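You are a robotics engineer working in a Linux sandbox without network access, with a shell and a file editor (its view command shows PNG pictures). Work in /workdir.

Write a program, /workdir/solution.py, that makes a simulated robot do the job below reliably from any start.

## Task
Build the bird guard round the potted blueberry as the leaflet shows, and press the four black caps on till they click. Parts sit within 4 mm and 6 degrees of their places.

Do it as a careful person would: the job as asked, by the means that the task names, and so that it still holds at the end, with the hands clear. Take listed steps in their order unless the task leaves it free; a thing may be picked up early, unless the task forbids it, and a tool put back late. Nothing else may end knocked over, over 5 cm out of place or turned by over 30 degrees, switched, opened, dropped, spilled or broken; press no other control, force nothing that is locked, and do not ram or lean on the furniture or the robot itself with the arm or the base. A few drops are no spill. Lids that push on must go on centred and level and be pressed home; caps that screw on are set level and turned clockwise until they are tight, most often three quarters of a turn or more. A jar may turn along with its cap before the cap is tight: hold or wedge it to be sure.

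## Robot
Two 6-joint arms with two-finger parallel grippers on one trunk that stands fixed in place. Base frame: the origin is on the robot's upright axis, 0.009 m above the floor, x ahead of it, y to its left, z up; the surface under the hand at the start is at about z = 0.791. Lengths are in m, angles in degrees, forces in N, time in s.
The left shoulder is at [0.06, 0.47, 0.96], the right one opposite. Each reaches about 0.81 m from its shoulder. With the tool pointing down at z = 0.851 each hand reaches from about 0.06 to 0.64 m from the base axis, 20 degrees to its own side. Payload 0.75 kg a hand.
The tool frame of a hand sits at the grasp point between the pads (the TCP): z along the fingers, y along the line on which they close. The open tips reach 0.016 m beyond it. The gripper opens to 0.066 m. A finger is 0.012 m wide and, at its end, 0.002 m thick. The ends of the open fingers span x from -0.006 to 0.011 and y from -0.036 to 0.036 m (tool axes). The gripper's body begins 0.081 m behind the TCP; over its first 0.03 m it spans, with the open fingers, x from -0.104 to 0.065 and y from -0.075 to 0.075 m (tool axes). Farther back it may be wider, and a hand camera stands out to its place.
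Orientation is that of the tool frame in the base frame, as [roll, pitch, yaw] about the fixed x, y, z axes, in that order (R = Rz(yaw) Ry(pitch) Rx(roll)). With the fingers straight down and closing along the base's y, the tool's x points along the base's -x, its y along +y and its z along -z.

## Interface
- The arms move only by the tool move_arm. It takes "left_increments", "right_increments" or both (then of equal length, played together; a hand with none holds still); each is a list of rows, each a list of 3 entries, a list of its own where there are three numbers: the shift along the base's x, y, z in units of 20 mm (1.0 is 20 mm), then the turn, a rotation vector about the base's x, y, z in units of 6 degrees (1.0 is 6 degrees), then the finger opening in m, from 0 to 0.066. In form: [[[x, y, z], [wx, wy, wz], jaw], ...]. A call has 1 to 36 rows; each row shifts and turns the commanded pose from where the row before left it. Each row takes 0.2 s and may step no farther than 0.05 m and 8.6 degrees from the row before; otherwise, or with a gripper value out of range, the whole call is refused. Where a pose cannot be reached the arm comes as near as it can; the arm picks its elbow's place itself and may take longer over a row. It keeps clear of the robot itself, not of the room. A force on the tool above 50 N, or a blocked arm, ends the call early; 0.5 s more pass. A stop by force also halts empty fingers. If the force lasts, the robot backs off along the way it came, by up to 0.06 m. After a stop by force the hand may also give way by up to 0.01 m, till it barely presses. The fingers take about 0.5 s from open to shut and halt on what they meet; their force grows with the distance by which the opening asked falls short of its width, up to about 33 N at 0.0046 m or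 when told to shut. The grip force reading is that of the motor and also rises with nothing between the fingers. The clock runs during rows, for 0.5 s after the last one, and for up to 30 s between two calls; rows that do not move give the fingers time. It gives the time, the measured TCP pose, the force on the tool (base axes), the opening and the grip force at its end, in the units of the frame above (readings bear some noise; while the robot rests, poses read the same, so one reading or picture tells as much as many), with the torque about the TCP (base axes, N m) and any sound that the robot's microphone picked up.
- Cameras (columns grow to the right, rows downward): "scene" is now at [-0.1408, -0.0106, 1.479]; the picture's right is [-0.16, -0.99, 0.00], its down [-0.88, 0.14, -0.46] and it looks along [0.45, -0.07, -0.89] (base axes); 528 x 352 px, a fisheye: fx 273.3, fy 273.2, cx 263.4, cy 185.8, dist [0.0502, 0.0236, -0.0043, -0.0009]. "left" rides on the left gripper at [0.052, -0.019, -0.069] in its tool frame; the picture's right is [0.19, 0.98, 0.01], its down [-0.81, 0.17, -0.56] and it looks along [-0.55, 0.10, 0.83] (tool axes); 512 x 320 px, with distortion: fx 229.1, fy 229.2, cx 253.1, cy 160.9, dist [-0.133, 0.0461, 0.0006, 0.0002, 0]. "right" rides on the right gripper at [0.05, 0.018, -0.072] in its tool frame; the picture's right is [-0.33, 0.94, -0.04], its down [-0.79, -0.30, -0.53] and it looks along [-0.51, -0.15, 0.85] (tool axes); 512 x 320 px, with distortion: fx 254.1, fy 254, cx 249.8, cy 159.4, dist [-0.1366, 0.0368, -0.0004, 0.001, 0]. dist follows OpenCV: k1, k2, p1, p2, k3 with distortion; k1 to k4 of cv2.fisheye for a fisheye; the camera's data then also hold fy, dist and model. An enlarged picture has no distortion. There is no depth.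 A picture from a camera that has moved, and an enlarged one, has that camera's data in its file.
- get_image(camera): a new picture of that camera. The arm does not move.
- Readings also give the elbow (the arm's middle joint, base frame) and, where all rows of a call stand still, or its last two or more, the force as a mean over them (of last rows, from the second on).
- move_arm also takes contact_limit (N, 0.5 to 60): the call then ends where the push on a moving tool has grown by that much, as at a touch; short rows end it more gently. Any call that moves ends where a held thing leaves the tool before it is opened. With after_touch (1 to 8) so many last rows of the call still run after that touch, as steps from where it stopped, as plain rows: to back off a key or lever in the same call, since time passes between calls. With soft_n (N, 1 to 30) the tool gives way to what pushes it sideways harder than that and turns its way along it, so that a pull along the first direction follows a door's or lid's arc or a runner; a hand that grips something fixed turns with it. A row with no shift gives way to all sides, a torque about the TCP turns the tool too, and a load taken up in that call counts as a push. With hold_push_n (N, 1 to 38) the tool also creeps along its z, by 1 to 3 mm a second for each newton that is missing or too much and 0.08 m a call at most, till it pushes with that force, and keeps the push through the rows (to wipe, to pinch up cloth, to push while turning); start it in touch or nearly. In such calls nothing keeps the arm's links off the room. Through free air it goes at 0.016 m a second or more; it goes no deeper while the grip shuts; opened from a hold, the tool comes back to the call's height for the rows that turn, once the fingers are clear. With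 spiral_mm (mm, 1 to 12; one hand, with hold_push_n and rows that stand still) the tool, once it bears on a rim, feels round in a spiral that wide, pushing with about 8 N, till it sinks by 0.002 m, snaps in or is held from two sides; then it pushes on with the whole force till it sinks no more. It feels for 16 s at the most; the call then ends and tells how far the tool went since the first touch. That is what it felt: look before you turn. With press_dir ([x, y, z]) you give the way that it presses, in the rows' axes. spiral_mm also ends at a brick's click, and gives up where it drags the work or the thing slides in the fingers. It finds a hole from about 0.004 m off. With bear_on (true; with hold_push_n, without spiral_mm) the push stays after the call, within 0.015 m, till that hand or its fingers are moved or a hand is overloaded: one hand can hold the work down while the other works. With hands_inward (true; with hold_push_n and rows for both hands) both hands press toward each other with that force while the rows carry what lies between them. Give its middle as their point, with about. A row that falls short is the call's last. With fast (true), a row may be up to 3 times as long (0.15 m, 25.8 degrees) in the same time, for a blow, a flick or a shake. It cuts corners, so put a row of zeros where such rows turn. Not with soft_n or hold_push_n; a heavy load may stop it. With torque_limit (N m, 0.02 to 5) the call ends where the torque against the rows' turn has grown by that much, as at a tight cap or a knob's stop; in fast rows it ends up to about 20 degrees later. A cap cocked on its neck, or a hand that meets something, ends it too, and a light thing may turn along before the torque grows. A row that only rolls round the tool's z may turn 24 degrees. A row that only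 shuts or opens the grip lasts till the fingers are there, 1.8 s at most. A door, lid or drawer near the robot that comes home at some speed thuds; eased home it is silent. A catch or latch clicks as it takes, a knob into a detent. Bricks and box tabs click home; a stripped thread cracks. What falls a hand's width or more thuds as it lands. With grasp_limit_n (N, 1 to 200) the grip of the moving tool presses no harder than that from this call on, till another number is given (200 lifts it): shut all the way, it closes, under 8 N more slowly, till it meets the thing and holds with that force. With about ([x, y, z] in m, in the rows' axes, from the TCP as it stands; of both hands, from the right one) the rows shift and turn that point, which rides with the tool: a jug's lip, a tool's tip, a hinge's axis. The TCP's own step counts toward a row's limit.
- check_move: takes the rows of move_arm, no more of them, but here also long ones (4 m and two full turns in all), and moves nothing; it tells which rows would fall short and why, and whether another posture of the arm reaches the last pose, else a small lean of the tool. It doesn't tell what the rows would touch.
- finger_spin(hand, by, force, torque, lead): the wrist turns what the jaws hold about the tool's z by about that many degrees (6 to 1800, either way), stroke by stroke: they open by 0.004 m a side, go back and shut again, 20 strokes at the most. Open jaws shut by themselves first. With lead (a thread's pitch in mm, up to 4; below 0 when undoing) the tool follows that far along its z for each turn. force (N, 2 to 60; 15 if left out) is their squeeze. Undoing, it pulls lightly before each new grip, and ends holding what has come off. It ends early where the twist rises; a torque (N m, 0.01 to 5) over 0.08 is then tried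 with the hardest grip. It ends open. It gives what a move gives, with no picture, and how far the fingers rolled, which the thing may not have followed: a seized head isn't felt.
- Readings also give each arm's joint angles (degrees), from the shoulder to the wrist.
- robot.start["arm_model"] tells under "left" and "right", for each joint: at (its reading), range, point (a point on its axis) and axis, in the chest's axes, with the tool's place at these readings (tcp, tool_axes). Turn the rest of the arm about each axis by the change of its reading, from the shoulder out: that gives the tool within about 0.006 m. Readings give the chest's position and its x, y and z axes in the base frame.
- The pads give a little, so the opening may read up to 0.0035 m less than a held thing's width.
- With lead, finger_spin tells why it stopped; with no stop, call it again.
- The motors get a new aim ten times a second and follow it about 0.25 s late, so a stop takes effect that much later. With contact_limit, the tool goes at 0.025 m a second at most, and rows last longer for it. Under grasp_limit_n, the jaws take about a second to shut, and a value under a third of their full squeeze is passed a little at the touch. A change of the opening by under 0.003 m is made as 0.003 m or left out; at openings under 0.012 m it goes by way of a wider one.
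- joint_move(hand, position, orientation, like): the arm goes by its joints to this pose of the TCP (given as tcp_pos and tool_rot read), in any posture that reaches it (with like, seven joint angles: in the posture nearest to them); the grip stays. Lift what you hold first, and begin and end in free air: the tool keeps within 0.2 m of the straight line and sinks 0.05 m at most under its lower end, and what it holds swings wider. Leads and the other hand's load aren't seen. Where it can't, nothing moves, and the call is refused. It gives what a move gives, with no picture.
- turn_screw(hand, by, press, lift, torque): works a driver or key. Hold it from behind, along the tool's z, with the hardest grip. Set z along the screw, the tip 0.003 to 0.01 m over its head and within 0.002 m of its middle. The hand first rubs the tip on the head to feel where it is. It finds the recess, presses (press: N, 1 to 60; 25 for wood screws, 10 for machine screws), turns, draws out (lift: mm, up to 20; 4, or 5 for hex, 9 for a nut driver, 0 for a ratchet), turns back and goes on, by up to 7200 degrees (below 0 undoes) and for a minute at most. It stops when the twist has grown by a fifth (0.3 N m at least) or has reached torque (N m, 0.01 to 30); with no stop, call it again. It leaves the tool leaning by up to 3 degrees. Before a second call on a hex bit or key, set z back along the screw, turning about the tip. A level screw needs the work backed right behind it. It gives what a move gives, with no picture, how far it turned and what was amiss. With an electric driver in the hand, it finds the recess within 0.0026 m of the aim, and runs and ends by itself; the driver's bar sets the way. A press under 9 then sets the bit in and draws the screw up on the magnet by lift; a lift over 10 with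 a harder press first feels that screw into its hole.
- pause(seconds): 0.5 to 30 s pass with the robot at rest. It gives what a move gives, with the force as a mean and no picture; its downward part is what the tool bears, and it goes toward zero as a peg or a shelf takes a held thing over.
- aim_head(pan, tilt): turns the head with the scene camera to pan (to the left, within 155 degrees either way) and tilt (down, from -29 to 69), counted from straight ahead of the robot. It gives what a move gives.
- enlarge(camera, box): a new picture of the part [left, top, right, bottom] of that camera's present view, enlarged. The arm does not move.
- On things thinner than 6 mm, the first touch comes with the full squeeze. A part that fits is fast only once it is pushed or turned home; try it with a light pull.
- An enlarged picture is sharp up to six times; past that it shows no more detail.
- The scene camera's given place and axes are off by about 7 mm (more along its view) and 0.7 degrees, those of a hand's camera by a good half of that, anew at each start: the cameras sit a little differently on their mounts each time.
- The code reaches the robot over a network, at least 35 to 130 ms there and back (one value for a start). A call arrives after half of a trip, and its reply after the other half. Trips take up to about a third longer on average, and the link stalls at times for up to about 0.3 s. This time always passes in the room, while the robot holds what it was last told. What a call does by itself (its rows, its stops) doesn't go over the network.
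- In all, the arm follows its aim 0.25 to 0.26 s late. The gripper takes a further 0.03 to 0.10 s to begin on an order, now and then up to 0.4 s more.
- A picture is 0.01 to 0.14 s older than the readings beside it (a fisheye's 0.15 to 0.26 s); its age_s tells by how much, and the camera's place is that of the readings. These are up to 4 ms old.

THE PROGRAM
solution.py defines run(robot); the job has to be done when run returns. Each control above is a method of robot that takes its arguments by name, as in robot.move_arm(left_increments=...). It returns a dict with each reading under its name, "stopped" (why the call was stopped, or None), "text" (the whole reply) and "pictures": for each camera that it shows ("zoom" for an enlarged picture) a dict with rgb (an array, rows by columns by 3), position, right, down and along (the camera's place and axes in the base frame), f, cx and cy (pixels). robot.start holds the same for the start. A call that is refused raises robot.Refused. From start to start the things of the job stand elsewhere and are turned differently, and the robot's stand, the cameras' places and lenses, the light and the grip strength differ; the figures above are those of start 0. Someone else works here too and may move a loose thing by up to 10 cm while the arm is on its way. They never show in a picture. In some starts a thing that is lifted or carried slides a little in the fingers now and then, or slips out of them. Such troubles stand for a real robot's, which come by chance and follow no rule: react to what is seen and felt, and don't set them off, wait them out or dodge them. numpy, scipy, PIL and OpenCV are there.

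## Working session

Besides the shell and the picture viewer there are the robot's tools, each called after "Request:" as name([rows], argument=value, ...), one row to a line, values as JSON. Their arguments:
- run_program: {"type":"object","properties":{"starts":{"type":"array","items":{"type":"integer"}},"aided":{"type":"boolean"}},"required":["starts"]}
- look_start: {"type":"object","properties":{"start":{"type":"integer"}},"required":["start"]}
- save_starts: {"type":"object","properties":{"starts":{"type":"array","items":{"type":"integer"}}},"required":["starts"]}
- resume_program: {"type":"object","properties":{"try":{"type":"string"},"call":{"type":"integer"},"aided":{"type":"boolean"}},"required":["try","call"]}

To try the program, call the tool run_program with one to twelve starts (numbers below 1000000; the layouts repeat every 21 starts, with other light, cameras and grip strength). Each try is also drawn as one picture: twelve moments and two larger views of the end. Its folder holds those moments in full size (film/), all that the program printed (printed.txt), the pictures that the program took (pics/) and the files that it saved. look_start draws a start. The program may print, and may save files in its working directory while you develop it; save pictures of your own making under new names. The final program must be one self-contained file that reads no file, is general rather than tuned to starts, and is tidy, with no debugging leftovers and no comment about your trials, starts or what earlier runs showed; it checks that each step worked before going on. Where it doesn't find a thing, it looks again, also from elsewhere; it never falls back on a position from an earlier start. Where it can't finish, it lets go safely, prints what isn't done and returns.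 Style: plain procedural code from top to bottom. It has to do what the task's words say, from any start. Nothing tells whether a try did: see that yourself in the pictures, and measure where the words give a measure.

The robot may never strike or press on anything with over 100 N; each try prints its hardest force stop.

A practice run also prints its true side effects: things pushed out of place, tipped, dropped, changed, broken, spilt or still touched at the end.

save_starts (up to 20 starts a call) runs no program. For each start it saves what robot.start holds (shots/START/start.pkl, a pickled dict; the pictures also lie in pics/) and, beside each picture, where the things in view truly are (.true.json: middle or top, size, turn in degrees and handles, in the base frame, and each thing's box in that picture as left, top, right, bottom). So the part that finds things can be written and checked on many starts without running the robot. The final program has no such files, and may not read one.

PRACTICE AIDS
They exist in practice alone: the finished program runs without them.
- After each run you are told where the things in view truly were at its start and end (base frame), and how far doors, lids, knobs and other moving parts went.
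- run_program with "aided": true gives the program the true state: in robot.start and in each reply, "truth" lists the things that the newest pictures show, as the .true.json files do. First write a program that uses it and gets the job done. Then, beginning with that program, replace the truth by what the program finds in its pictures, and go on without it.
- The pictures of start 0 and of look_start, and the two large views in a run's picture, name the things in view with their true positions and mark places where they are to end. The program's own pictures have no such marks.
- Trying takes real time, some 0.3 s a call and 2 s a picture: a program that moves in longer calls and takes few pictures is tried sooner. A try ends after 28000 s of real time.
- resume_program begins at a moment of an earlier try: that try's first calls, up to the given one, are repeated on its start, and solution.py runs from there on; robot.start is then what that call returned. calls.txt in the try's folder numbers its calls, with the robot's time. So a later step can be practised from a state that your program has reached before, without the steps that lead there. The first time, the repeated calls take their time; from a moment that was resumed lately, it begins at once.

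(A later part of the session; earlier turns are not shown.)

```bash
cd /workdir && cat src/f_plan.py
```

```text
# ---------------------------------------------------------------- choosing grips

# In mm: the jaws' opening round a part, its width between them, and how far it sinks into its seat.
OPENING = {'base': 52, 'saucer': 13, 'plant': 68, 'post': 40, 'panel': 17, 'roof': 38, 'cap': 37, 'scarer': 62}
WIDTH = {'base': 35.5, 'saucer': 2, 'plant': 53.8, 'post': 22.2, 'panel': 3.8, 'roof': 20.4, 'cap': 25.5, 'scarer': 47}
DEPTH = {'base': 0, 'saucer': 26, 'plant': 23, 'post': 26, 'panel': 163, 'roof': 21, 'cap': 16, 'scarer': 27}
DETOUR = 1.5  # the cost of a hand-over or of putting a part down on the way
HOPELESS = 8


def pointing(tilt, bearing=0):
    """The tool, tilted from straight down toward that bearing."""
    return turn(Z, bearing) @ turn(Y, 180 - np.asarray(tilt))


def square_grips(kind):
    """Tool poses in the part's frame that close squarely on it, each with a cost."""
    if kind == 'base':
        tilt, side = grid((0, 15, 30, 45), (-1, 1))
        return shift(0, side * mm(72), mm(30)) @ pointing(tilt), tilt / 200
    if kind == 'saucer':
        tilt, side = grid((0, 12, 24, 35, 45), (-1, 1))
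        wall = shift(0, side * mm(32.3), mm(14.5)) @ turn(X, -15 * side)
        return wall @ pointing(tilt) @ shift(-0.003, 0, -0.01), (tilt / 50) ** 2
    if kind == 'plant':
        tilt = np.arange(44, 70, 4)
        return shift(z=mm(53)) @ pointing(tilt), 0.0 * tilt
    if kind == 'post':
        tilt, height, back = grid((25, 35, 45, 55, 65, 75), (75, 100, 125, 155), (0, 0.009))
        return shift(z=mm(height)) @ pointing(tilt) @ shift(z=-back), height / 400 + 100 * back
    if kind == 'panel':
        tilt, offset = grid(np.arange(15, 90, 10), (-36, -18, 0, 18, 36, 56))
        return shift(0, -mm(offset), mm(PANEL_TOP - 5)) @ pointing(tilt, 90) @ shift(-0.002, 0, -0.005), \
            (offset / 90) ** 2
    if kind == 'roof':
        tilt, bearing = grid((10, 20, 30, 38, 45, 50), np.arange(0, 90, 15))
        return shift(z=mm(21)) @ pointing(tilt, bearing) @ shift(-0.003, 0, -0.005), (tilt / 80) ** 2
    if kind == 'scarer':
        tilt = np.arange(20, 75, 8)
        return shift(z=mm(66)) @ pointing(tilt) @ shift(-0.003, 0, -0.002), 0.0 * tilt
    tilt = np.arange(15, 170, 10)
    across = shift(z=mm(21)) @ pointing(tilt)
    lengthwise = shift(z=mm(16)) @ turn(X, [90, -90])
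    return np.concatenate([across, lengthwise]) @ shift(-0.004, 0, -0.01), np.r_[((tilt - 40) / 110) ** 2, 1.5, 1.5]


def grips(kind):
    """The square grips and, at a higher cost, askew ones for a panel or cap that is hard to get at."""
    square, costs = square_grips(kind)
    if kind == 'panel':
        askew = [square @ turn(X, angle) for angle in (-6, 6)]
    elif kind == 'cap':
        knob = shift(z=mm(21))
        askew = [knob @ turn(X, angle) @ inv(knob) @ square[:-2] for angle in (-30, -15, 15, 30)]
    else:
        askew = []
    return np.concatenate([square, *askew]), np.concatenate([costs] + [costs[:len(a)] + 2.5 for a in askew])


def twins(kind, pose):
    """The poses that a part's symmetry makes the same."""
    if kind not in FOLD and lean(pose) > 20:
        pose = pose @ turn(Z, heading(pose[Z]))
    return pose @ turn(Z, np.arange(0, 360, FOLD.get(kind, 10)))


def drawn_back(kind, tool):
    """Where the open hand is clear of the part."""
    return shift(z=0.03) @ tool @ shift(z=-0.02) if kind == 'panel' else tool @ shift(z=-0.05)


def effort(hand, kind, tools, lift):
    """The strain of reaching these tool poses, and of lifting from them."""
    q = np.array([inverse(hand, T) for T in
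                  (drawn_back(kind, tools), tools, shift(z=lift / 2) @ tools, shift(z=lift) @ tools)])
    return strain(q).max(0) + (np.abs(np.diff(q, axis=0)).max((0, -1)) / 40) ** 4


def clearance(moving, points, obstacles):
    return min(gap(cloud(moving), obstacles, 0.02), gap(points, barrier(moving), 0.02))


def crowding(hand, kind, pose, grip, lift, points, obstacles):
    """The cost of how near the hand comes to things as it takes a part from this pose, or leaves it there."""
    tool, part = pose @ grip, [{'kind': kind, 'pose': pose}]
    back, up = drawn_back(kind, tool), min(lift, 0.04)
    wide, shut = min(mm(OPENING[kind]), OPEN), mm(WIDTH[kind])
    fingers, palm = 0.02, 0.004 + clearance(gripper_things(hand, tool, shut)[2:], cloud(part), barrier(part))
    for T, opening in ((tool, shut), (tool, wide), (nudge(tool, between(tool, back) / 2), wide), (back, wide),
                       (shift(z=up / 2) @ tool, shut), (shift(z=up) @ tool, shut)):
        moving = gripper_things(hand, T, opening)
        fingers = min(fingers, clearance(moving[:2], points, obstacles))
        palm = min(palm, clearance(moving[2:], points, obstacles))
        if fingers < 0.0005 or palm < 0.004:
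            return np.inf
    return max(0, 1 - fingers / 0.007) ** 2 + 2 * max(0, 1 - palm / 0.016) ** 2


def cheapest(hand, part, choice, stops, limit=HOPELESS + 4):
    """The best grip of a choice for a trip. A stop offers poses for the part, their lifts and their costs.

    Gives the cost, the grip's number and a pose for each stop."""
    kind, (grip, costs) = part['kind'], choice
    tables = []
    for poses, lifts, extra in stops:
        tools = poses @ grip[:, None]
        tables.append(np.full(tools.shape[:2], np.inf))
        sound = (tools[..., Z, Z] < 0.1) & (np.abs(tools[..., Z, Y]) < 0.4)
        tables[-1][sound] = effort(hand, kind, tools[sound], np.broadcast_to(lifts, sound.shape)[sound])
        if holder(part) == hand:
            tables[-1] += np.abs(inverse(hand, tools) - arms[hand]['q']).max(-1) / 500
        tables[-1] += extra
    points, obstacles, checked = cloud(without(things, part)), barrier(surroundings(part)), set()
    while True:
        totals = costs + sum(table.min(1) for table in tables)
        g = totals.argmin()
        if totals[g] > limit or len(checked) > 600:
            return np.inf, g, None
        picks = [(k, g, table[g].argmin()) for k, table in enumerate(tables)]
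        if checked.issuperset(picks):
            return totals[g], g, [stops[k][0][s] for k, _, s in picks]
        k, _, s = min(set(picks) - checked)
        checked.add((k, g, s))
        poses, lifts, _ = stops[k]
        tables[k][g, s] += crowding(hand, kind, poses[s], grip[g], np.broadcast_to(lifts, len(poses))[s],
                                    points, obstacles)


def seat_stop(kind, seat):
    """A panel may be let go a little above its seat, where the posts leave the hand no room."""
    poses = twins(kind, seat)
    number, early = grid(range(len(poses)), (0, 0.01, 0.02, 0.03, 0.04) if kind == 'panel' else [0])
    return shift(z=early) @ poses[number], mm(DEPTH[kind]) + 0.012 - early, early / 0.03


def seat_effort(kind, seat):
    """For each hand, and each grip, the strain of bringing the part to its seat."""
    grip, costs = square_grips(kind)
    tools = twins(kind, seat) @ grip[:, None]
    return {hand: costs + effort(hand, kind, tools, mm(DEPTH[kind]) + 0.012).min(1) for hand in SIDE}


def hand_over_plans(hand, part, seat, choice, fetch):
    """Ways to pass the part in the air to the other hand, which takes it from the opposite side."""
    kind, taker = part['kind'], OTHER[hand]
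    second, second_costs = square_grips(kind)
    x, y, z, yaw = grid((0.22, 0.28, 0.34), span(0.08, 0.08), (0.1, 0.16), np.arange(0, 360, 90))
    meetings = shift(x, y, z + state['board height']) @ turn(Z, yaw)
    opening = mm(OPENING[kind])
    givers = [gripper_things(hand, grip, opening) for grip in choice[0]]
    for _ in range(5):
        onward, g, _ = cheapest(taker, part, (second, second_costs), [seat_stop(kind, seat)], HOPELESS / 2)
        if onward == np.inf:
            onward, g, _ = cheapest(taker, part, (second, second_costs), [(meetings, 0, HOPELESS / 2)])
        second_costs[g] = np.inf
        grip = turn(Z, 180) @ second[g]
        other = gripper_things(taker, grip, opening)
        room = np.array([clearance(giver, cloud(other), barrier(other)) for giver in givers])
        costs = choice[1] + np.where(room < 0.005, np.inf, (1 - room / 0.02) ** 2)
        cost, g, poses = cheapest(hand, part, (choice[0], costs),
                                  fetch + [(meetings, 0, effort(taker, kind, meetings @ grip, 0))])
        yield {'cost': cost + onward + DETOUR, 'way': 'hand over', 'hand': hand, 'grip': choice[0][g], 'poses': poses,
               'next grip': grip}


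def free_spots(part):
    """Places on the board before the base where there is room to put the part down."""
    x, y = grid((-115, -85), span(240, 60))
    spots = apply(state['board']['pose'], mm(np.c_[x, y, 0 * x]))
    obstacles = barrier(without(things, part, state['board']))
    room = np.array([gap(spot[None] + [0, 0, 0.01], obstacles, 0.1) for spot in spots])
    return spots[room > min(0.05, 0.9 * room.max())]


def put_down_plan(hand, part, seat, choice, fetch):
    """A way to put the part down so that it can be taken up with a better grip, or by the other hand."""
    kind, grip = part['kind'], square_grips(part['kind'])[0]
    poses = np.array([twins(kind, shift(*spot) @ stance) for spot in free_spots(part) for stance in stances(kind)[::2]])
    onward = np.full(len(poses), np.inf)
    for taker, seating in seat_effort(kind, seat).items():
        tools = poses[:, :, None] @ grip
        sound = (tools[..., Z, Z] < -0.55) & (np.abs(tools[..., Z, Y]) < (0.05 if kind == 'cap' else 0.4))
        costs = np.full(sound.shape, np.inf)
        costs[sound] = strain(inverse(taker, tools[sound]))
        onward = np.minimum(onward, (costs + np.minimum(seating, HOPELESS / 2)).min((1, 2)))
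    stop = poses.reshape(-1, 4, 4), 0.03, np.repeat(onward, poses.shape[1])
    cost, g, poses = cheapest(hand, part, choice, fetch + [stop])
    return {'cost': cost + DETOUR, 'way': 'put down', 'hand': hand, 'grip': choice[0][g], 'poses': poses}


def headroom(part, seat):
    """How far a part has to be lifted to be free."""
    miss = seat[:3, 3] - part['pose'][:3, 3]
    return max(0.035, (miss[Z] + mm(DEPTH[part['kind']]) + 0.012) * (np.linalg.norm(miss[:2]) < 0.025))


def plan(parts, seat):
    """The best next trip for one of these parts toward the seat."""
    plans, trips = [], []
    for part in parts:
        kind, hand = part['kind'], holder(part)
        if hand:
            trips.append((hand, part, seat, (arms[hand]['grip'][None], np.zeros(1)), []))
        else:
            fetch = twins(kind, part['pose']), headroom(part, seat), 0
            trips += [(hand, part, seat, grips(kind), [fetch]) for hand in SIDE]
    trips = [trip for trip in trips if not trip[4] or cheapest(*trip[:2], *trip[3:])[0] < np.inf]
    for hand, part, _, choice, fetch in trips:
        cost, g, poses = cheapest(hand, part, choice, fetch + [seat_stop(part['kind'], seat)])
        plans.append({'cost': cost, 'way': 'seat', 'hand': hand, 'grip': choice[0][g], 'poses': poses, 'part': part})
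    if plans and min(p['cost'] for p in plans) > DETOUR + 0.7:
        for trip in trips:
            detours = hand_over_plans(*trip) if trip[1]['kind'] in ('post', 'panel') else [put_down_plan(*trip)]
            plans += [dict(p, part=trip[1]) for p in detours]
    if not plans or min(p['cost'] for p in plans) == np.inf:
        raise Setback(f"no hand can take the {parts[0]['kind']} to its place")
    return min(plans, key=lambda p: p['cost'])


def seats():
    """Each part's pose on the base in the leaflet's order, the far ones first."""
    corners = [(PITCH, PITCH), (PITCH, -PITCH), (-PITCH, -PITCH), (-PITCH, PITCH)]
    roof = BASE_FLOOR + POST_SHOULDER
    order = [('saucer', 0, 0, BASE_FLOOR, 0), ('plant', 0, 0, BASE_FLOOR + SAUCER_FLOOR, 0)]
    order += [('post', x, y, BASE_FLOOR, 0) for x, y in corners]
    order += [('panel', PITCH, 0, BASE_TOP, yaw) for yaw in (0, -90, 90, 180)]
    order += [('roof', 0, 0, roof, 0)] + [('cap', x, y, roof + ROOF_PLATE, 0) for x, y in corners]
    order += [('scarer', 0, 0, roof + ROOF_PLATE, 0)]
    return [(kind, turn(Z, yaw) @ shift(*mm([x, y, z]))) for kind, x, y, z, yaw in order]


def best_stand():
    """The pose near its present one in which the arms best reach all round the base."""
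    base = things[0]
    obstacles = barrier(without(things, base, state['board']))
    x, y, yaw = grid(span(0.03, 0.015)[:3], span(0.03, 0.015), span(24, 8))
    best = np.inf, base['pose']
    for pose, distance, angle in zip(shift(x, y) @ base['pose'] @ turn(Z, yaw), np.hypot(x, y), np.abs(yaw)):
        moved = distance + angle > 0
        if distance < 0.035 and (not moved or gap(body({'kind': 'base', 'pose': pose}), obstacles) > 0.012):
            cost = 0.4 * moved + 5 * distance + angle / 100
            for kind, seat in seats():
                if kind in ('panel', 'roof', 'cap', 'saucer') and cost < best[0]:
                    cost += min(HOPELESS, *(costs.min() for costs in seat_effort(kind, pose @ seat).values()))
            best = min(best, (cost, pose), key=lambda pair: pair[0])
    return best[1]
```

```bash
cd /workdir && cat src/g_skills.py src/h_main.py
```

```text
# ---------------------------------------------------------------- measuring on the way

def likest(kind, pose, wanted):
    """Of the poses that the part's symmetry makes the same, the one nearest to that wanted."""
    M = inv(pose) @ wanted
    angle, fold = heading([M[X, X] + M[Y, Y], M[Y, X] - M[X, Y]]), FOLD.get(kind, 0.01)
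    return pose @ turn(Z, fold * round(angle / fold))


def slippage(hand):
    """Typical steps of a part between the fingers."""
    return np.diag([0.003, 0.001, 0.003, 0.02, 0.07, 0.02]) @ np.kron(np.eye(2), tool_pose(hand)[:3, :3].T)


def hold(hand, part):
    arms[hand].update(held=part, grip=inv(part['pose']) @ tool_pose(hand))


def match_held(hand, views):
    """The best match for a held part; if that is poor, it may have turned far in the fingers."""
    part, tool = arms[hand]['held'], tool_pose(hand)
    kind, hiding = part['kind'], blockers(part)
    pose, score = best_match(views, kind, [part['pose']], slippage(hand), hiding, tool[:3, 3])
    if score < SURE[kind] + 0.1:
        swing, skew = grid(span(45, 15), span(30, 30) if kind == 'cap' else [0])
        guesses = tool @ turn(Z, skew) @ turn(Y, swing) @ inv(tool) @ part['pose']
        turned, better = best_match(views, kind, guesses, slippage(hand) * np.c_[[2, 2, 2, 4, 2, 4]], hiding, tool[:3, 3])
        if better > score + 0.06:
            return turned, better
    return pose, score


def match(part, views):
    """Bring a part's pose up to date, whether it stands or is held."""
    kind, hand, guesses = part['kind'], holder(part), [part['pose']]
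    if hand:
        pose, score = match_held(hand, views)
    else:
        if kind == 'cap' and lean(part['pose']) > 20:
            middle = middle_of(part)
            guesses = shift(*middle) @ turn(Z, [0, 90, 180, 270]) @ shift(*-middle) @ part['pose']
        pose, score = best_standing(views, kind, guesses, blockers(part))
        if kind not in ('base', 'cap'):
            cocked, better = best_match(views, kind, guesses, leeway(4, 4, 3, 3), blockers(part))
            if better > score + 0.04:
                pose, score = cocked, better
    if not views or score < SURE[kind] - 0.05:
        raise Setback(f'the {kind} is not seen where it should be')
    part['pose'] = likest(kind, pose, part['pose'])
    if hand:
        hold(hand, part)


def bearer(kind, seat):
    """The part of the guard on which a part sits."""
    under = [t for t in guard() if t['kind'] == {'cap': 'post', 'scarer': 'roof'}.get(kind, 'base')]
    return min(under, key=lambda t: np.linalg.norm((t['pose'] - things[0]['pose'] @ seat)[:2, 3]))


def place(kind, seat):
    """Where a seat is now."""
    pose, under = things[0]['pose'] @ seat, bearer(kind, seat)
    if under is not things[0]:
        pose[:2, 3] = apply(under['pose'], [0, 0, pose[Z, 3] - under['pose'][Z, 3]])[:2]
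    return pose


def on_board(pose):
    return shift(z=state['board height'] - pose[Z, 3]) @ upright(pose)


def follow_guard(views):
    """Follow the guard if it has been pushed a little; say whether its base was seen well."""
    base = things[0]
    pose, score = best_match(views, 'base', [base['pose']], leeway(5, 0, 0, 1.5), blockers(base))
    if score > SURE['base']:
        move_group(guard(), pose)
    return score > SURE['base']


def measure(part, seat):
    """Measure a part and the guard in the same pictures; give the step from the part to its seat."""
    kind, hand, under = part['kind'], holder(part), bearer(part['kind'], seat)
    mouth = apply(place(kind, seat), mm(block((-25, 25), (-25, 25), (DEPTH[kind] - 35, DEPTH[kind]))))
    views = look(np.vstack([body(part), mouth]))
    match(part, views)
    follow_guard(views if under is things[0] else look(body(things[0]), ['scene']))
    own = [part], slippage(hand) if hand else leeway(1, 1, 1, 1)
    fit(views, [(guard(), leeway(2, 0.1, 0, 0.5)), own], blockers(), (6, 4, 3, 2))
    if under is not things[0]:
        fit(views, [([under], leeway(0.7, 0, 0, 0)), own], blockers())
    if hand:
        hold(hand, part)
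    return between(part['pose'], likest(kind, place(kind, seat), part['pose']))


def sits(part, seat):
    """Check whether a part that no hand holds is in this seat, and if so count it to the guard."""
    kind = part['kind']
    if not holder(part) and np.linalg.norm((part['pose'] - place(kind, seat))[:3, 3]) < 0.01:
        if kind == 'cap':
            part['fitted'] = part.get('clicked')
        else:
            miss = measure(part, seat)
            part['fitted'] = np.linalg.norm(miss[:3]) < 0.0035 and np.linalg.norm(miss[3:]) < np.radians(4.5)
        if part['fitted'] and kind == 'post':
            part['pose'] = place(kind, seat)
    return part.get('fitted')


def watch(hand, part):
    """Put the idle hand's camera where it sees the part's lower end, from another side than the head does."""
    target, standing = part['pose'][:3, 3], without(things, part) + arm_things(OTHER[hand])
    obstacles = barrier(surroundings() + arm_things(OTHER[hand]))
    marks = apply(part['pose'], shapes[part['kind']]['edges'][::3, :3])
    weights = np.exp((target[Z] - marks[:, Z]) / 0.08)
    head_ray = unit(target - camera_pose('scene')[:3, 3])

    def merit(q):
        eye = forward(hand, q) @ arms[hand]['mount']
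        seen = ~hidden(eye[:3, 3], marks, standing + arm_things(hand, q, OPEN))
        framed = len(lens_pixels(hand, eye, marks)) / len(marks) * len(lens_pixels(hand, eye, [target - [0, 0, 0.04]]))
        ray = target - eye[:3, 3]
        return framed * weights[seen].sum() / weights.sum() * np.linalg.norm(np.cross(unit(ray), head_ray)) \
            - np.linalg.norm(ray) - 0.15 * (q is not arms[hand]['q'])

    aim = (target + middle_of(part)) / 2
    choice = viewpoints(hand, aim, heading(target - shoulder(hand)) + span(60, 15), (40, 52, 64, 76), (0.24, 0.3, 0.38))
    for q in sorted([arms[hand]['q'], *choice], key=merit, reverse=True):
        if gap(cloud(arm_things(hand, q, OPEN)), obstacles, 0.05) > 0.035:
            if q is not arms[hand]['q']:
                travel(hand, q, OPEN)
            return


# ---------------------------------------------------------------- handling

SQUEEZE = {'saucer': 14, 'plant': 8, 'scarer': 5}  # in N; all else takes the hardest grip


def gripped(hand):
    width = mm(WIDTH[arms[hand]['held']['kind']])
    return 0.4 * width < arms[hand]['width'] < 1.3 * width + 0.003


def take(hand, part, grip):
    """Close on a part, unless a second look shows that it lies otherwise."""
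    kind, planned = part['kind'], part['pose']
    travel(hand, inverse(hand, drawn_back(kind, planned @ grip)), min(mm(OPENING[kind]), OPEN))
    match(part, look(body(part), margin=0.025))
    change = between(planned, part['pose'])
    if not holder(part) and (np.linalg.norm(change[:3]) > 0.008 or np.linalg.norm(change[3:]) > 0.2):
        return False
    tool = part['pose'] @ grip
    glide(hand, nudge(tool, 0.7 * between(tool, drawn_back(kind, tool))))
    glide(hand, tool)
    settle(hand, tool, 0.001)
    set_jaw(hand, 0, grasp_limit_n=SQUEEZE.get(kind, 200))
    hold(hand, part)
    if not gripped(hand):
        let_go(hand)
        raise Setback(f'the {hand} hand missed the {kind}')
    return True


def let_go(hand):
    kind = arms[hand]['held']['kind']
    arms[hand]['held'] = None
    set_jaw(hand, mm(OPENING[kind]))
    glide(hand, drawn_back(kind, tool_pose(hand)))


def lift(hand, height):
    feel(hand, shift(z=height) @ forward(hand, arms[hand]['aim']), step=0.005)


def move_base():
    """Slide the base a little if the arms then reach round it better. Say whether that is settled."""
    base, goal = things[0], best_stand()
    grip, costs = grips('base')
    grip, costs = (twins('base', np.eye(4))[:, None] @ grip).reshape(-1, 4, 4), np.tile(costs, 4)
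    stops = [(base['pose'][None], 0, 0), (goal[None], 0, 0)]
    cost, g, hand = min((*cheapest(hand, base, (grip, costs), stops)[:2], hand) for hand in SIDE)
    if base.get('slid') or cost == np.inf or np.allclose(goal, base['pose']):
        return True
    if not take(hand, base, grip[g]):
        return False
    base['slid'] = True
    feel(hand, shift(z=0.001) @ goal @ arms[hand]['grip'], step=0.005)
    let_go(hand)
    base['pose'] = on_board(base['pose'])
    if not follow_guard(look(body(base), margin=0.03)):
        raise Setback('the base is not where it was slid')
    return True


def hand_over(hand, meeting, grip):
    travel(hand, inverse(hand, meeting @ arms[hand]['grip']))
    take(OTHER[hand], arms[hand]['held'], grip)
    let_go(hand)


def put_down(hand, pose):
    arm = arms[hand]
    travel(hand, inverse(hand, shift(z=0.02) @ pose @ arm['grip']))
    match(arm['held'], look(body(arm['held'])))
    glide(hand, shift(z=0.001) @ pose @ arm['grip'], step=0.004)
    let_go(hand)


def lay_aside(hand):
    """Set the held part down on the board, whichever way up it is."""
    part = arms[hand]['held']
    resting = shift(*-middle_of(part)[:2], -body(part)[:, Z].min()) @ part['pose']
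    poses = (shift(*free_spots(part).T)[:, None] @ turn(Z, np.arange(0, 360, 15)) @ resting).reshape(-1, 4, 4)
    cost, _, poses = cheapest(hand, part, (arms[hand]['grip'][None], np.zeros(1)), [(poses, 0.03, 0)])
    if cost < np.inf:
        put_down(hand, poses[0])


def line_up(hand, seat, offset):
    """Bring the held part to this offset from its seat, as the cameras see them."""
    arm, part = arms[hand], arms[hand]['held']
    for _ in range(3):
        measure(part, seat)
        goal = place(part['kind'], seat) @ offset
        miss = between(part['pose'], goal)
        near = np.linalg.norm(miss[:2]) + 0.06 * np.linalg.norm(miss[3:]) < 0.005
        tool = shift(z=0 if near else 0.005) @ goal @ arm['grip']
        glide(hand, tool, step=0.005)
        settle(hand, tool, 0.0007, inv(arm['grip'])[:3, 3])
        if near:
            return


def way_in(hand, kind, seat):
    """The offsets from its seat through which a part is led in.

    A post dips one corner of its foot into the socket, slides to the socket's corner, and stands up there."""
    if kind != 'post':
        above, inside = {'saucer': (12, 1), 'plant': (19, 0.5), 'panel': (167, 129)}.get(
            kind, (DEPTH[kind] + 4, DEPTH[kind] - 9))
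        return shift(z=mm([above, inside]))
    toward = np.sign(apply(inv(place(kind, seat)), shoulder(hand))[:2])
    corner = shift(*toward * mm(POST_HALF))
    return [shift(*mm([*-toward * inset, DEPTH[kind] + height])) @ corner @ turn(Y, tilt * toward[X])
            @ turn(X, -tilt * toward[Y]) @ inv(corner)
            for inset, height, tilt in ((2, 4, 4), (2, -3, 4), (-1.5, -4, 4), (-1, -7, 0), (0, -13, 0))]


def bear_down(hand, point):
    """Push straight down at this point, harder and harder, till something clicks. Say whether it did."""
    arm, clicks = arms[hand], state['clicks']
    joints, axes = joint_axes(hand, arm['q'])
    slack, per_newton = arm['command'], -GIVE * np.cross(axes, point - joints)[:, Z]
    with suppress(Setback):
        for force in (8, 14, 20, 25, 30, 34, 38, 42, 46, 50):
            send(hand, [slack + f * per_newton for f in (force - 3, force, force)])
            if state['clicks'] > clicks:
                break
    send(hand, np.linspace(arm['command'], resting_command(hand), 4)[1:])
    return state['clicks'] > clicks


def seat_part(hand, seat, release):
    """Carry the held part over its seat, put it in, and let go at the pose of release."""
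    arm, part = arms[hand], arms[hand]['held']
    kind, release = part['kind'], inv(things[0]['pose']) @ release
    early = release[Z, 3] - seat[Z, 3]
    seat = shift(z=-early) @ release
    way = way_in(hand, kind, seat)
    travel(hand, inverse(hand, shift(z=0.008) @ place(kind, seat) @ way[0] @ arm['grip']))
    watch(OTHER[hand], part)
    for _ in range(4):
        line_up(hand, seat, way[0])
        feel(hand, *[place(kind, seat) @ offset @ arm['grip'] for offset in way[1:]], step=0.002)
        miss = measure(part, seat)
        if np.linalg.norm(miss[:2]) < 0.007 and -miss[Z] < way[-1][Z, 3] + 0.005:
            break
        lift(hand, way[0][Z, 3] - way[-1][Z, 3] + 0.008)
    else:
        raise Setback(f'the {kind} does not go into its place')
    if -miss[Z] - early > 0.002:
        lift(hand, miss[Z] + early + 0.001 + tool_pose(hand)[Z, 3] - forward(hand, arm['aim'])[Z, 3])
    part['clicked'] = kind == 'cap' and bear_down(hand, part['pose'][:3, 3])
    part['pose'] = likest(kind, place(kind, seat), part['pose'])
    let_go(hand)
# ---------------------------------------------------------------- the job

def wake(robot):
    """Take the first readings and raise both arms out of the view."""
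    start = robot.start
    state.update({'robot': robot, 'lens': dict(start['pictures']), 'head error': np.eye(4), 'clicks': 0,
                  'board height': 0.81})
    for hand in SIDE:
        mount = inv(read_pose(start, hand)) @ given_pose(start['pictures'][hand])
        arms[hand] = {'shoulder': shift(*shoulder(hand)), 'offsets': np.zeros(6), 'flex': np.zeros(6),
                      'given mount': mount, 'mount': mount, 'jaw': OPEN, 'held': None}
    take_readings(start)
    draw_robot()
    draw_kit(0.00102)
    for hand, arm in arms.items():
        arm['command'] = resting_command(hand)
        drawn_in = np.r_[arm['q'][0], REST[1:5], arm['q'][5]]
        drive(hand, np.vstack([np.linspace(a, b, int(stride(hand, a, b) / 0.03) + 2)[1:]
                               for a, b in ((arm['q'], drawn_in), (drawn_in, REST))]))


def advance(kind, seat):
    """Take a part of this kind one step nearer to the seat; say whether it sits there now."""
    if any(sits(part, seat) for part in loose(kind)):
        return True
    parts = [part for part in loose(kind) if holder(part)] or loose(kind)
    if not parts:
        raise Setback(f'no loose {kind} is in sight')
    trip = plan(parts, things[0]['pose'] @ seat)
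    hand, part = trip['hand'], trip['part']
    if not holder(part):
        part['pose'] = trip['poses'][0]
        if take(hand, part, trip['grip']):
            lift(hand, headroom(part, place(kind, seat)))
            match(part, look(body(part), margin=0.025))
    elif trip['way'] == 'hand over':
        hand_over(hand, trip['poses'][-1], trip['next grip'])
    elif trip['way'] == 'put down':
        put_down(hand, trip['poses'][-1])
    else:
        seat_part(hand, seat, trip['poses'][-1])
    return False


def take_stock():
    """After a setback, draw both arms back and see afresh where everything is."""
    for hand, arm in arms.items():
        if arm['held'] is things[0]:
            let_go(hand)
            things[0]['pose'] = on_board(things[0]['pose'])
        if arm['held'] and not gripped(hand):
            things[:] = without(things, arm['held'])
            arm['held'] = None
        with suppress(Setback):
            if arm['held']:
                glide(hand, shift(z=headroom(arm['held'], things[0]['pose'] @ state['seat'])) @ tool_pose(hand))
            else:
                rest(hand)
    view = overview()
    if not follow_guard([view]):
        pose, score = find_base(view)
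        if score > SURE['base']:
            move_group(guard(), on_board(likest('base', pose, things[0]['pose'])))
            follow_guard([view])
    if not any(arm['held'] for arm in arms.values()):
        survey(view)


def persevere(step, *arguments):
    """Repeat a step till it says that it is done, and take stock after each setback."""
    for _ in range(20):
        try:
            if step(*arguments):
                return
        except Setback as trouble:
            print(f'Setback: {trouble}.')
            take_stock()
    raise Setback('twenty attempts were not enough')


def leave_off():
    """Set down what the hands still hold, and draw them back."""
    for hand, arm in arms.items():
        with suppress(Setback):
            if arm['held']:
                lay_aside(hand)
        with suppress(Setback):
            rest(hand)


def run(robot):
    fitted = 0
    try:
        wake(robot)
        face_board()
        survey(calibrate())
        persevere(move_base)
        for kind, state['seat'] in seats():
            persevere(advance, kind, state['seat'])
            fitted += 1
        print('The bird guard is built, and all four caps have clicked.')
    except (Setback, robot.Refused) as trouble:
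        print(f"Stopped, since {trouble}. Not fitted: {', '.join(kind for kind, _ in seats()[fitted:])}.")
    if things:
        leave_off()
```

```bash
cd /workdir && cat dev.py && cat off.py && cat ed.py && cat t24.py && cat t12.py t13.py t22.py && cat lg.sh rg.sh; ls; ls old; nproc
```

```text
# ================================================================ DEV ONLY
import pickle as _pk, time as _tm, traceback as _tb, os as _os
np.set_printoptions(precision=1, suppress=True, linewidth=200)
_D = {'n': 0, 't': 0, 'truth': [], 'pic': 0, 'calls': [], 'w0': _tm.time()}
_NAME = {'base':'guard base','post':'grooved post','panel':'mesh panel','roof':'mesh roof','saucer':'little saucer','plant':'potted blueberry','scarer':'bird scarer','cap':'post cap'}
def log(*a):
    with open('log.txt', 'a') as f: print('#%d %.0fs' % (_D['n'], _D['t']), *a, file=f)
def md(d): return np.r_[d[:3] * 1000, np.degrees(d[3:])]
class _Robot:
    def __init__(s, r): s.r = r; s.start = r.start; s.Refused = r.Refused
    def __getattr__(s, name):
        def call(**k):
            rep = getattr(s.r, name)(**k); _D['n'] += 1; _D['t'] = rep.get('t', _D['t'])
            if rep.get('truth') and rep.get('pictures'):
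                if _D.get('last') not in ('enlarge', 'get_image'): _D['truth'] = []
                _D['truth'] += rep['truth']
            _D['last'] = name
            if name == 'move_arm':
                _D['calls'].append((_D['n'], {h: arms[h].get('command') for h in arms}, {a: b for a, b in rep.items() if a not in ('pictures', 'truth')}))
                odd = [l for l in rep['text'].replace('. ', '\n').split('\n') if any(w in l.lower() for w in ('sound', 'click', 'thud', 'reach', 'micro', 'heard'))]
                if rep['stopped'] or odd: log('!!', rep['stopped'], odd)
            return rep
        return call
def _overlay(v, ths, blk):
    im = (255 * (np.clip(v['image'][..., ::-1] - 20, 0, 255) / 255.) ** .75).astype(np.uint8).copy()
    for t in ths:
        p, n, i = draw_edges(v, t['pose'], outline(v, t['kind'], t['pose'], without(blk, t))); p, n = p[i], n[i]
        if not len(p): continue
        o, w = nearest_edges(v, p, n, 2)
        for a, oo, ww in zip(p, o, w): cv2.circle(im, tuple(np.round(a * 8).astype(int).tolist()), 7, (0, 255, 255) if ww > 0 and abs(oo) < 1 else (0, 0, 255), -1, cv2.LINE_AA, 3)
    return im
def _save(tag, views, ths, blk):
    if not views: return
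    _os.makedirs('o', exist_ok=True)
    ims = [_overlay(v, ths, blk) for v in views]; H = max(i.shape[0] for i in ims)
    cv2.imwrite('o/%04d_%s.jpg' % (_D['n'], tag), np.hstack([np.pad(i, ((0, H - i.shape[0]), (0, 4), (0, 0))) for i in ims]), [1, 90])
def _world(): return ({k: v for k, v in state.items() if k not in ('robot', 'lens')}, arms, things)
def _dump(tag, views, part):
    _os.makedirs('o', exist_ok=True)
    vs = [dict({k: v[k] for k in ('camera', 'f', 'centre', 'eye')}, image=cv2.imencode('.jpg', np.clip(v['image'] - 19.5, 0, 255).astype(np.uint8), [1, 97])[1]) for v in views]
    _pk.dump((_world(), vs, part, _D['truth']), open('o/%04d_%s.pkl' % (_D['n'], tag), 'wb'))
def _err(part):
    c = [u for u in _D['truth'] if u['name'] == _NAME[part['kind']] and 'centre' in u]
    if not c: return ''
    u = min(c, key=lambda u: np.linalg.norm(middle_of(part) - u['centre']))
    return 'err %s lean %.1f/%s' % (1000 * (middle_of(part) - u['centre']), lean(part['pose']), u.get('tilt'))
def ckpt(tag, *args):
    _os.makedirs('ck', exist_ok=True)
    _pk.dump((_world(), {c: dict(l, rgb=np.zeros(l['rgb'].shape[:2] + (0,))) for c, l in state['lens'].items()}, _D.get('step'), args), open('ck/%d.pkl' % _D['n'], 'wb')); log('CKPT', tag, 'wall %.0f cpu %.0f' % (_tm.time() - _D['w0'], _tm.process_time()))
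def _wrap(name):
    def deco(g):
        f = globals()[name]; globals()[name] = lambda *a, **k: g(f, *a, **k)
    return deco
@_wrap('best_match')
def _(f, *a, **k):
    r = f(*a, **k); _D['score'] = r[1]; return r
@_wrap('match')
def _(f, part, views, *a):
    P = part['pose']; _D['views'] = views; _dump(part['kind'], views, part)
    try: return f(part, views, *a)
    finally:
        log('match', part['kind'], ''.join(v['camera'][0] for v in views), '%.2f' % _D['score'], md(between(P, part['pose'])), '' if _D.get('meas') else _err(part))
        _save(part['kind'], views, [part], blockers())
@_wrap('measure')
def _(f, part, seat):
    B = things[0]['pose']; _D['meas'] = 1
    try: r = f(part, seat)
    finally: _D['meas'] = 0
    log('  to seat', md(r), 'base', md(between(B, things[0]['pose']))[[0, 1, 2, 5]], _err(part)); _save(part['kind'], _D['views'], guard() + [part], blockers()); return r
@_wrap('plan')
def _(f, *a):
    p = f(*a); log('plan', p['hand'], p['way'], '%.1f' % p['cost'], 'grip', p['grip'][:3, 3] * 1000, 't%.0f' % (180 - lean(p['grip'])), [inverse(p['hand'], P @ p['grip']).round().astype(int).tolist() for P in p['poses']]); return p
@_wrap('take')
def _(f, hand, part, grip):
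    r = f(hand, part, grip); log('took', hand, part['kind'], r, 'width %.1f' % (arms[hand]['width'] * 1000), state['reply'][hand + '_gripper_force'], md(between(grip, arms[hand]['grip'])) if r else ''); return r
@_wrap('persevere')
def _(f, *a):
    _D['step'] = len(guard()) - 1; ckpt('step %d %s' % (_D['step'], a[1:2])); return f(*a)
@_wrap('sits')
def _(f, part, seat):
    n = _D['n']; r = f(part, seat)
    if _D['n'] > n and not r: log('NOT SEATED', part['kind'])
    return r
@_wrap('match_held')
def _(f, *a):
    r = f(*a); _D['score'] = r[1]; return r
@_wrap('best_standing')
def _(f, *a):
    r = f(*a); _D['score'] = r[1]; return r
@_wrap('seat_part')
def _(f, *a):
    ckpt('seat_part', *a); return f(*a)
@_wrap('survey')
def _(f, view):
    r = f(view); log('survey', *['%s%d' % (t['kind'][:2], 100 * t.get('score', 0)) for t in things if t['kind'] != 'board' and not t.get('fitted')]); _save('survey', [view], things, things); _dump('survey', [view], None); return r
@_wrap('solve_calibration')
def _(f, s):
    r = f(s); _pk.dump((s, _world()), open('cal.pkl', 'wb'))
    res = np.array([md(between(r[0], forward(h, q + reading_error(h, q)) @ arms[h]['mount'] @ shift(*(r[1] - 1) * T[:3, 3]) @ T)) for h, q, T in s])
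    log('calibration n', len(s), 'k %.4f' % (r[1] * state['scale'] * 1000), 'rms*10', res.std(0) * 10, r[0][:3, 3] * 1000, *[arms[h]['offsets'] for h in SIDE]); return r
@_wrap('advance')
def _(f, *a):
    try: return f(*a)
    except Setback as e:
        log('SETBACK', e, [fr.name for fr in _tb.extract_tb(e.__traceback__) if fr.name not in ('_', '<lambda>')][1:]); _D['bad'] = _D.get('bad', 0) + 1
        if _D['bad'] > _D.get('patience', 5): raise RuntimeError('too many')
        raise
@_wrap('bear_down')
def _(f, hand, point):
    ckpt('bear_down', hand, point); _D['press'] = tool_pose(hand), hand
    try: return f(hand, point)
    finally: _D['press'] = None
@_wrap('send')
def _(f, hand, *a, **k):
    try: return f(hand, *a, **k)
    finally:
        if _D.get('press'): log('  press', md(between(_D['press'][0], tool_pose(hand))), state['reply'][hand + '_wrist_force'], state['clicks'])
def restore(robot, path):
    (s, a, t), lens, _D['step'], args = _pk.load(open(path, 'rb'))
    state.update(s, robot=robot, lens=lens); arms.update(a); things[:] = t; draw_robot(); draw_kit(state['scale']); _D['n'] = int(path.split('/')[-1][:-4])
    return args
def steps(first=0, last=99):
    for i, (kind, seat) in enumerate(seats()):
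        if first <= i <= last:
            state['seat'] = seat; persevere(advance, kind, seat)
    leave_off(); ckpt('end')
_run = run
def run(robot):
    try: experiment(_Robot(robot))
    except Exception as e:
        log(_tb.format_exc()); print('FAILED', repr(e))
    _pk.dump(_D['calls'], open('calls.pkl', 'wb'))
"offline harness"
import glob,pickle,time,sys,os
for f in sorted(glob.glob('/workdir/src/[a-z]_*.py')): exec(compile(open(f).read(),f,'exec'))
np.set_printoptions(precision=2,suppress=True,linewidth=170)
class Replay:
    def __init__(s,L): s.L=L;s.i=0
    def enlarge(s,camera,box):
        u=(box[0]+box[2])/2;v=(box[1]+box[3])/2
        return {'pictures':{'zoom':s.L[1+int(round((u-160)/102))+3*(v>180)]['pic']}}
def load(n):
    L=[l for l in pickle.load(open(f'runs/014_start{n}/log.pkl','rb')) if l['tag']!='move']
    state.update({'robot':Replay(L),'lens':{'scene':L[0]['pic']},'head error':np.eye(4)}); things.clear()
    T=[]
    for l in L:
        for t in l['truth']:
            if not any(t['name']==o['name'] and t['centre']==o['centre'] for o in T): T.append(t)
    return T
def tile(ims,cols):
    W=max(i.shape[1] for i in ims);rows=[]
    for r in range(0,len(ims),cols):
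        row=np.zeros((max(i.shape[0] for i in ims[r:r+cols]),W*cols,3),np.uint8)
        for k,i in enumerate(ims[r:r+cols]): row[:i.shape[0],k*W:k*W+i.shape[1]]=i
        rows.append(row)
    return np.vstack(rows)
def bgr(v): return np.clip(v['image'][...,::-1]-20,0,255).astype(np.uint8)
NS=[0,2,3,7,13,16,18,33]
def overlay(v,ths,blockers=(),sc=1,im=None,gain=1.3):
    if im is None: im=cv2.resize((255*(bgr(v)/255.)**(1/gain)).astype(np.uint8),None,fx=sc,fy=sc,interpolation=cv2.INTER_CUBIC)
    for t in ths:
        if not len(shapes[t['kind']]['edges']): continue
        p,n,i=draw_edges(v,t['pose'],outline(v,t['kind'],t['pose'],[b for b in blockers if b is not t]));p,n=p[i],n[i]
        if not len(p): continue
        o,w=nearest_edges(v,p,n,2)
        for a,oo,ww in zip(p,o,w): cv2.circle(im,tuple(np.round(((a+.5)*sc-.5)*8).astype(int).tolist()),7,(0,255,255) if ww>0 and abs(oo)<1 else (0,0,255),-1,cv2.LINE_AA,3)
    return im
NAME={'base':'guard base','post':'grooved post','panel':'mesh panel','roof':'mesh roof','saucer':'little saucer','plant':'potted blueberry','scarer':'bird scarer','cap':'post cap'}
def fake_arms(n=4):
    s=pickle.load(open(f'shots/{n}/start.pkl','rb'))
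    for hand in SIDE:
        mount=inv(read_pose(s,hand))@given_pose(s['pictures'][hand])
        arms[hand]={'shoulder':shift(*shoulder(hand)),'offsets':np.zeros(6),'flex':np.zeros(6),'given mount':mount,'mount':mount,'jaw':OPEN,'held':None,'q':REST.copy(),'width':OPEN}
    draw_robot()
exec(open('truth.py').read().replace('def things','def tthings').replace(' things(m)',' tthings(m)'))
def world(n):
    "things from the truth of layout n"
    c,z,yaw,k,R,T=frame(n);draw_kit(k/1000);state['board height']=z
    B=shift(*c,z)@turn(Z,yaw);state['board']={'kind':'board','pose':B@shift(-mm(37.5))}
    things[:]=[{'kind':'base','pose':B,'fitted':True},state['board']]
    state['room'] = [{'kind': 'stand', 'pose': np.eye(4)}, {'kind': 'bench', 'pose': state['board']['pose']}]
    for kind in HOLDERS:
        for x,y in HOLDERS[kind]: things.append({'kind':kind,'pose':state['board']['pose']@shift(mm(x),mm(y))})
    for kind in('saucer','plant','roof','cap'):
        seen=[]
        for t in T:
            if t['name']==NAME[kind] and not any(np.linalg.norm(np.subtract(t['centre'],s)[:2])<.012 for s in seen) and len(seen)<COUNT.get(kind,1):
                seen.append(t['centre']);p=np.array(t['centre']);P=shift(p[0],p[1],floor_height(p))
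                things.append({'kind':kind,'pose':P@(stances('cap')[chance.integers(24)] if kind=='cap' else turn(Z,yaw))})
def gs(T): return 't%.0f h%.0f'%(180-lean(T),heading(T[:3,2]))
def ck(run,n,c):
    (s,a,t),lens,step,args=pickle.load(open(f'runs/{run}_start{n}/ck/{c}.pkl','rb'))
    state.update(s,lens=lens);arms.update(a);things[:]=t;draw_robot();draw_kit(state['scale']);return args
def dump(path):
    (s,a,t),vs,part,T=pickle.load(open(path,'rb'))
    state.update(s);arms.update(a);things[:]=t;draw_robot();draw_kit(state['scale'])
    return [dict(v,image=cv2.imdecode(v['image'],1).astype(np.float32)+20) for v in vs],part,T
def md(d): return np.r_[d[:3] * 1000, np.degrees(d[3:])].round(1)
def floor_height(p): return relief()[tuple(cell(np.array(p)).T)]
def crop(v,t,r=32,sc=2):
    p=np.clip(project(v,middle_of(t)).astype(int),r,np.array(v['image'].shape[1::-1])-r);w={k:v[k] for k in('camera','f','eye')}
    w.update(image=v['image'][p[1]-r:p[1]+r,p[0]-r:p[0]+r],centre=v['centre']-p+r);return overlay(w,[t],things,sc,gain=1.6)
def label(im,s): cv2.putText(im,s,(1,11),0,.38,(255,255,0),1,cv2.LINE_AA);return im
import glob
def rep(a,b,n=1):
    hits=[f for f in sorted(glob.glob('/workdir/src/*.py'))+['/workdir/dev.py'] if a in open(f).read()]
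    assert len(hits)==1 and open(hits[0]).read().count(a)==n,(a[:60],hits)
    s=open(hits[0]).read();open(hits[0],'w').write(s.replace(a,b))
def fn(name,text):
    "replace a top-level function"
    import re
    for f in sorted(glob.glob('/workdir/src/*.py')):
        s=open(f).read();m=re.search(r'^def %s\(.*?(?=\n\n\n|\Z)'%name,s,re.S|re.M)
        if m:
            t=text.strip('\n');open(f,'w').write((s[:m.start()]+t+s[m.end():] if t else s[:m.start()]+s[m.end()+3:]).rstrip('\n')+'\n');return
    raise KeyError(name)
"cap finding in surveys"
exec(open('off.py').read())
ims=[]
for d in sorted(glob.glob('runs/%s_start*'%sys.argv[1])):
    F=sorted(glob.glob(d+'/o/*survey.pkl'))
    for f in F[:1]+F[1:][-1:]:
        (v,),_,T=dump(f);things[:]=without(things,*loose('cap'));t0=time.time();COUNT['cap']=7;SURE['cap']=.4;find_caps(v,[]);s=''
        C=[u for u in T if u['name']=='post cap' and u['centre'][2]<.9];got=set()
        for t in loose('cap'):
            u=min(C,key=lambda u:np.linalg.norm(middle_of(t)-u['centre']),default=None);ok=u and np.linalg.norm(middle_of(t)-u['centre'])<.016
            if ok: got.add(tuple(u['centre']))
            bad=not ok or abs(lean(t['pose'])-u['tilt'])>12
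            s+=' %d%s'%(100*t['score'],'X' if not ok else 't' if bad else '')
            if bad and t['score']>.55 or not bad and t['score']<.7: ims.append(label(crop(v,t),'%s %d%s'%(d[14:],100*t['score'],'X'*int(bad))))
        print(f[14:-11],s,'missed',[c for c in {tuple(u['centre']) for u in C} if not any(np.allclose(c,g,atol=.003) for g in got)],'%.0fs'%(time.time()-t0))
cv2.imwrite('v/a.jpg',tile(ims,10))
exec(open('off.py').read())
fake_arms()
for n in map(int,sys.argv[1:]):
    world(n);t0=time.time();B=things[0]['pose'];P=best_stand();d=between(B,P)
    print('==',n,B[:3,3],'yaw %.0f'%heading(B[:3,0]),'move',d[:2]*1000,'%.0f'%np.degrees(d[5]),'%.1fs'%(time.time()-t0))
    things[0]['pose']=P;s=''
    for kind,seat in seats():
        parts=loose(kind);t0=time.time();s+=(' | ' if s.count(kind) else '\n '+kind+' ') if kind in COUNT or kind in('roof',) else ' '+kind+' '
        if not parts: continue
        parts=parts[:1]
        for hop in range(4):
            try: p=plan(parts,P@seat)
            except Setback as e: s+='FAIL';break
            part,h=p['part'],p['hand'];parts=[part]
            s+='%s%s%.1f(%s>%s) '%(h[0].upper(),p['way'][0],p['cost'],gs(p['poses'][0]@p['grip']) if len(p['poses'])>1 else '',gs(p['poses'][-1]@p['grip'])) if '-v' in os.environ.get('V','') else '%s%s%.1f '%(h[0].upper(),p['way'][0],p['cost'])
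            arms[h]['held']=None;part['pose']=p['poses'][-1]
            if p['way']=='seat':
                if kind=='panel': s+='d%d'%round((p['poses'][-1][2,3]-(P@seat)[2,3])*1000)
                if kind=='post': s+='z%d'%round(p['grip'][2,3]*1000)
                s+='t%.0f'%(180-lean(p['grip']));break
            if p['way']=='hand over': arms[OTHER[h]].update(held=part,grip=p['next grip'])
        for a in arms.values(): a['held']=None
        parts[0].update(pose=P@seat,fitted=True)
        if time.time()-t0>3: s+=' %.0fs'%(time.time()-t0)
    print(s)
exec(open('off.py').read())
fake_arms()
for n in map(int,sys.argv[1:]):
    world(n);P=best_stand();things[0]['pose']=P;T=frame(n)[5]
    for kind,seat in seats():
        if kind not in('cap','scarer'): loose(kind)[0].update(pose=P@seat,fitted=True)
    for part in loose('cap'):
        p=middle_of(part);u=min((t for t in T if t['name']=='post cap'),key=lambda t:np.linalg.norm(p-t['centre']));s=''
        for st in stances('cap')[:24]:
            part['pose']=shift(p[0],p[1],floor_height(p))@st
            c=min(cheapest(h,part,grips('cap'),[(twins('cap',part['pose']),.035,0)])[0] for h in SIDE)
            s+='-' if c==np.inf else str(int(c))
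        if '-' in s: print(n,p.round(3),(apply(inv(state['board']['pose']),p)/state['scale']).round()[:2],'yaw',u['yaw'],u['tilt'],s)
exec(open('off.py').read())
for n,c in ((16,422),(23,631),(12,680)):
    ck('019',n,c);seat=things[0]['pose']@state['seat'];print('==',n,seat[:3,3],{h:(seat_effort('cap',seat)[h].min().round(1),round(cheapest(h,loose('cap')[0],grips('cap'),[seat_stop('cap',seat)])[0],1)) for h in SIDE})
    print({h:seat_effort('cap',seat)[h].round(1) for h in SIDE if seat_effort('cap',seat)[h].min()<9})
    for p in loose('cap'):
        print(middle_of(p),gs(p['pose']@turn(X,180)),[round(cheapest(h,p,grips('cap'),[(twins('cap',p['pose']),.035,0)])[0],1) for h in SIDE],free_spots(p)[:,:2].round(2).tolist())
ck('019',25,589);p=plan(loose('scarer'),things[0]['pose']@state['seat']);q=inverse('right',drawn_back('scarer',p['poses'][0]@p['grip']))
print(q,arms['right']['q'],arms['left']['q'])
for Q in (q,arms['right']['q']):
  print([(a['kind'],t['kind'],round(1000*gap(body(a),barrier([t])))) for a in arm_things('right',Q,.063) for t in surroundings() if gap(body(a),barrier([t]))<.015])
#!/bin/bash
# lg.sh run start [pattern]
grep -v -e '^  File' -e '^    ' -e '^$' -e Traceback -e '^During' runs/$1_start$2/log.txt | grep -E "${3:-.}" | sed -E 's/^#([0-9]+) [0-9]+s/\1/; s/ +/ /g; s/\[ /[/g; s/ \]/]/g; s/\. / /g; s/\.\]/]/g; s/, /,/g; s/-0([] ])/0\1/g' | cut -c1-${W:-150}
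#!/bin/bash
# rg.sh run start from to [pattern]
./lg.sh $1 $2 "$5" | awk -v a=$3 -v b=$4 '$1>=a && $1<=b' | grep -v CKPT | sed -E 's/ base \[[^]]*\]//'
__pycache__
cal4.pkl
calx4.pkl
cl.py
dev.py
devlib.py
ed.py
exp1.py
exp2.py
exp3.py
exp4.py
exp5.py
exp6.py
exp7.py
gb.py
kin.py
lay.py
lg.sh
mk.sh
mont.py
mot0.py
off.py
old
pics
rg.sh
runs
shots
solution.py
src
start0
t1.py
t10.py
t11.py
t12.py
t13.py
t14.py
t15.py
t16.py
t17.py
t18.py
t19.py
t2.py
t20.py
t21.py
t22.py
t23.py
t24.py
t3.py
t4.py
t5.py
t6.py
t7.py
t8.py
t9.py
tr.py
truth.py
v
vis.py
src_016
src_017
src_019
2
```

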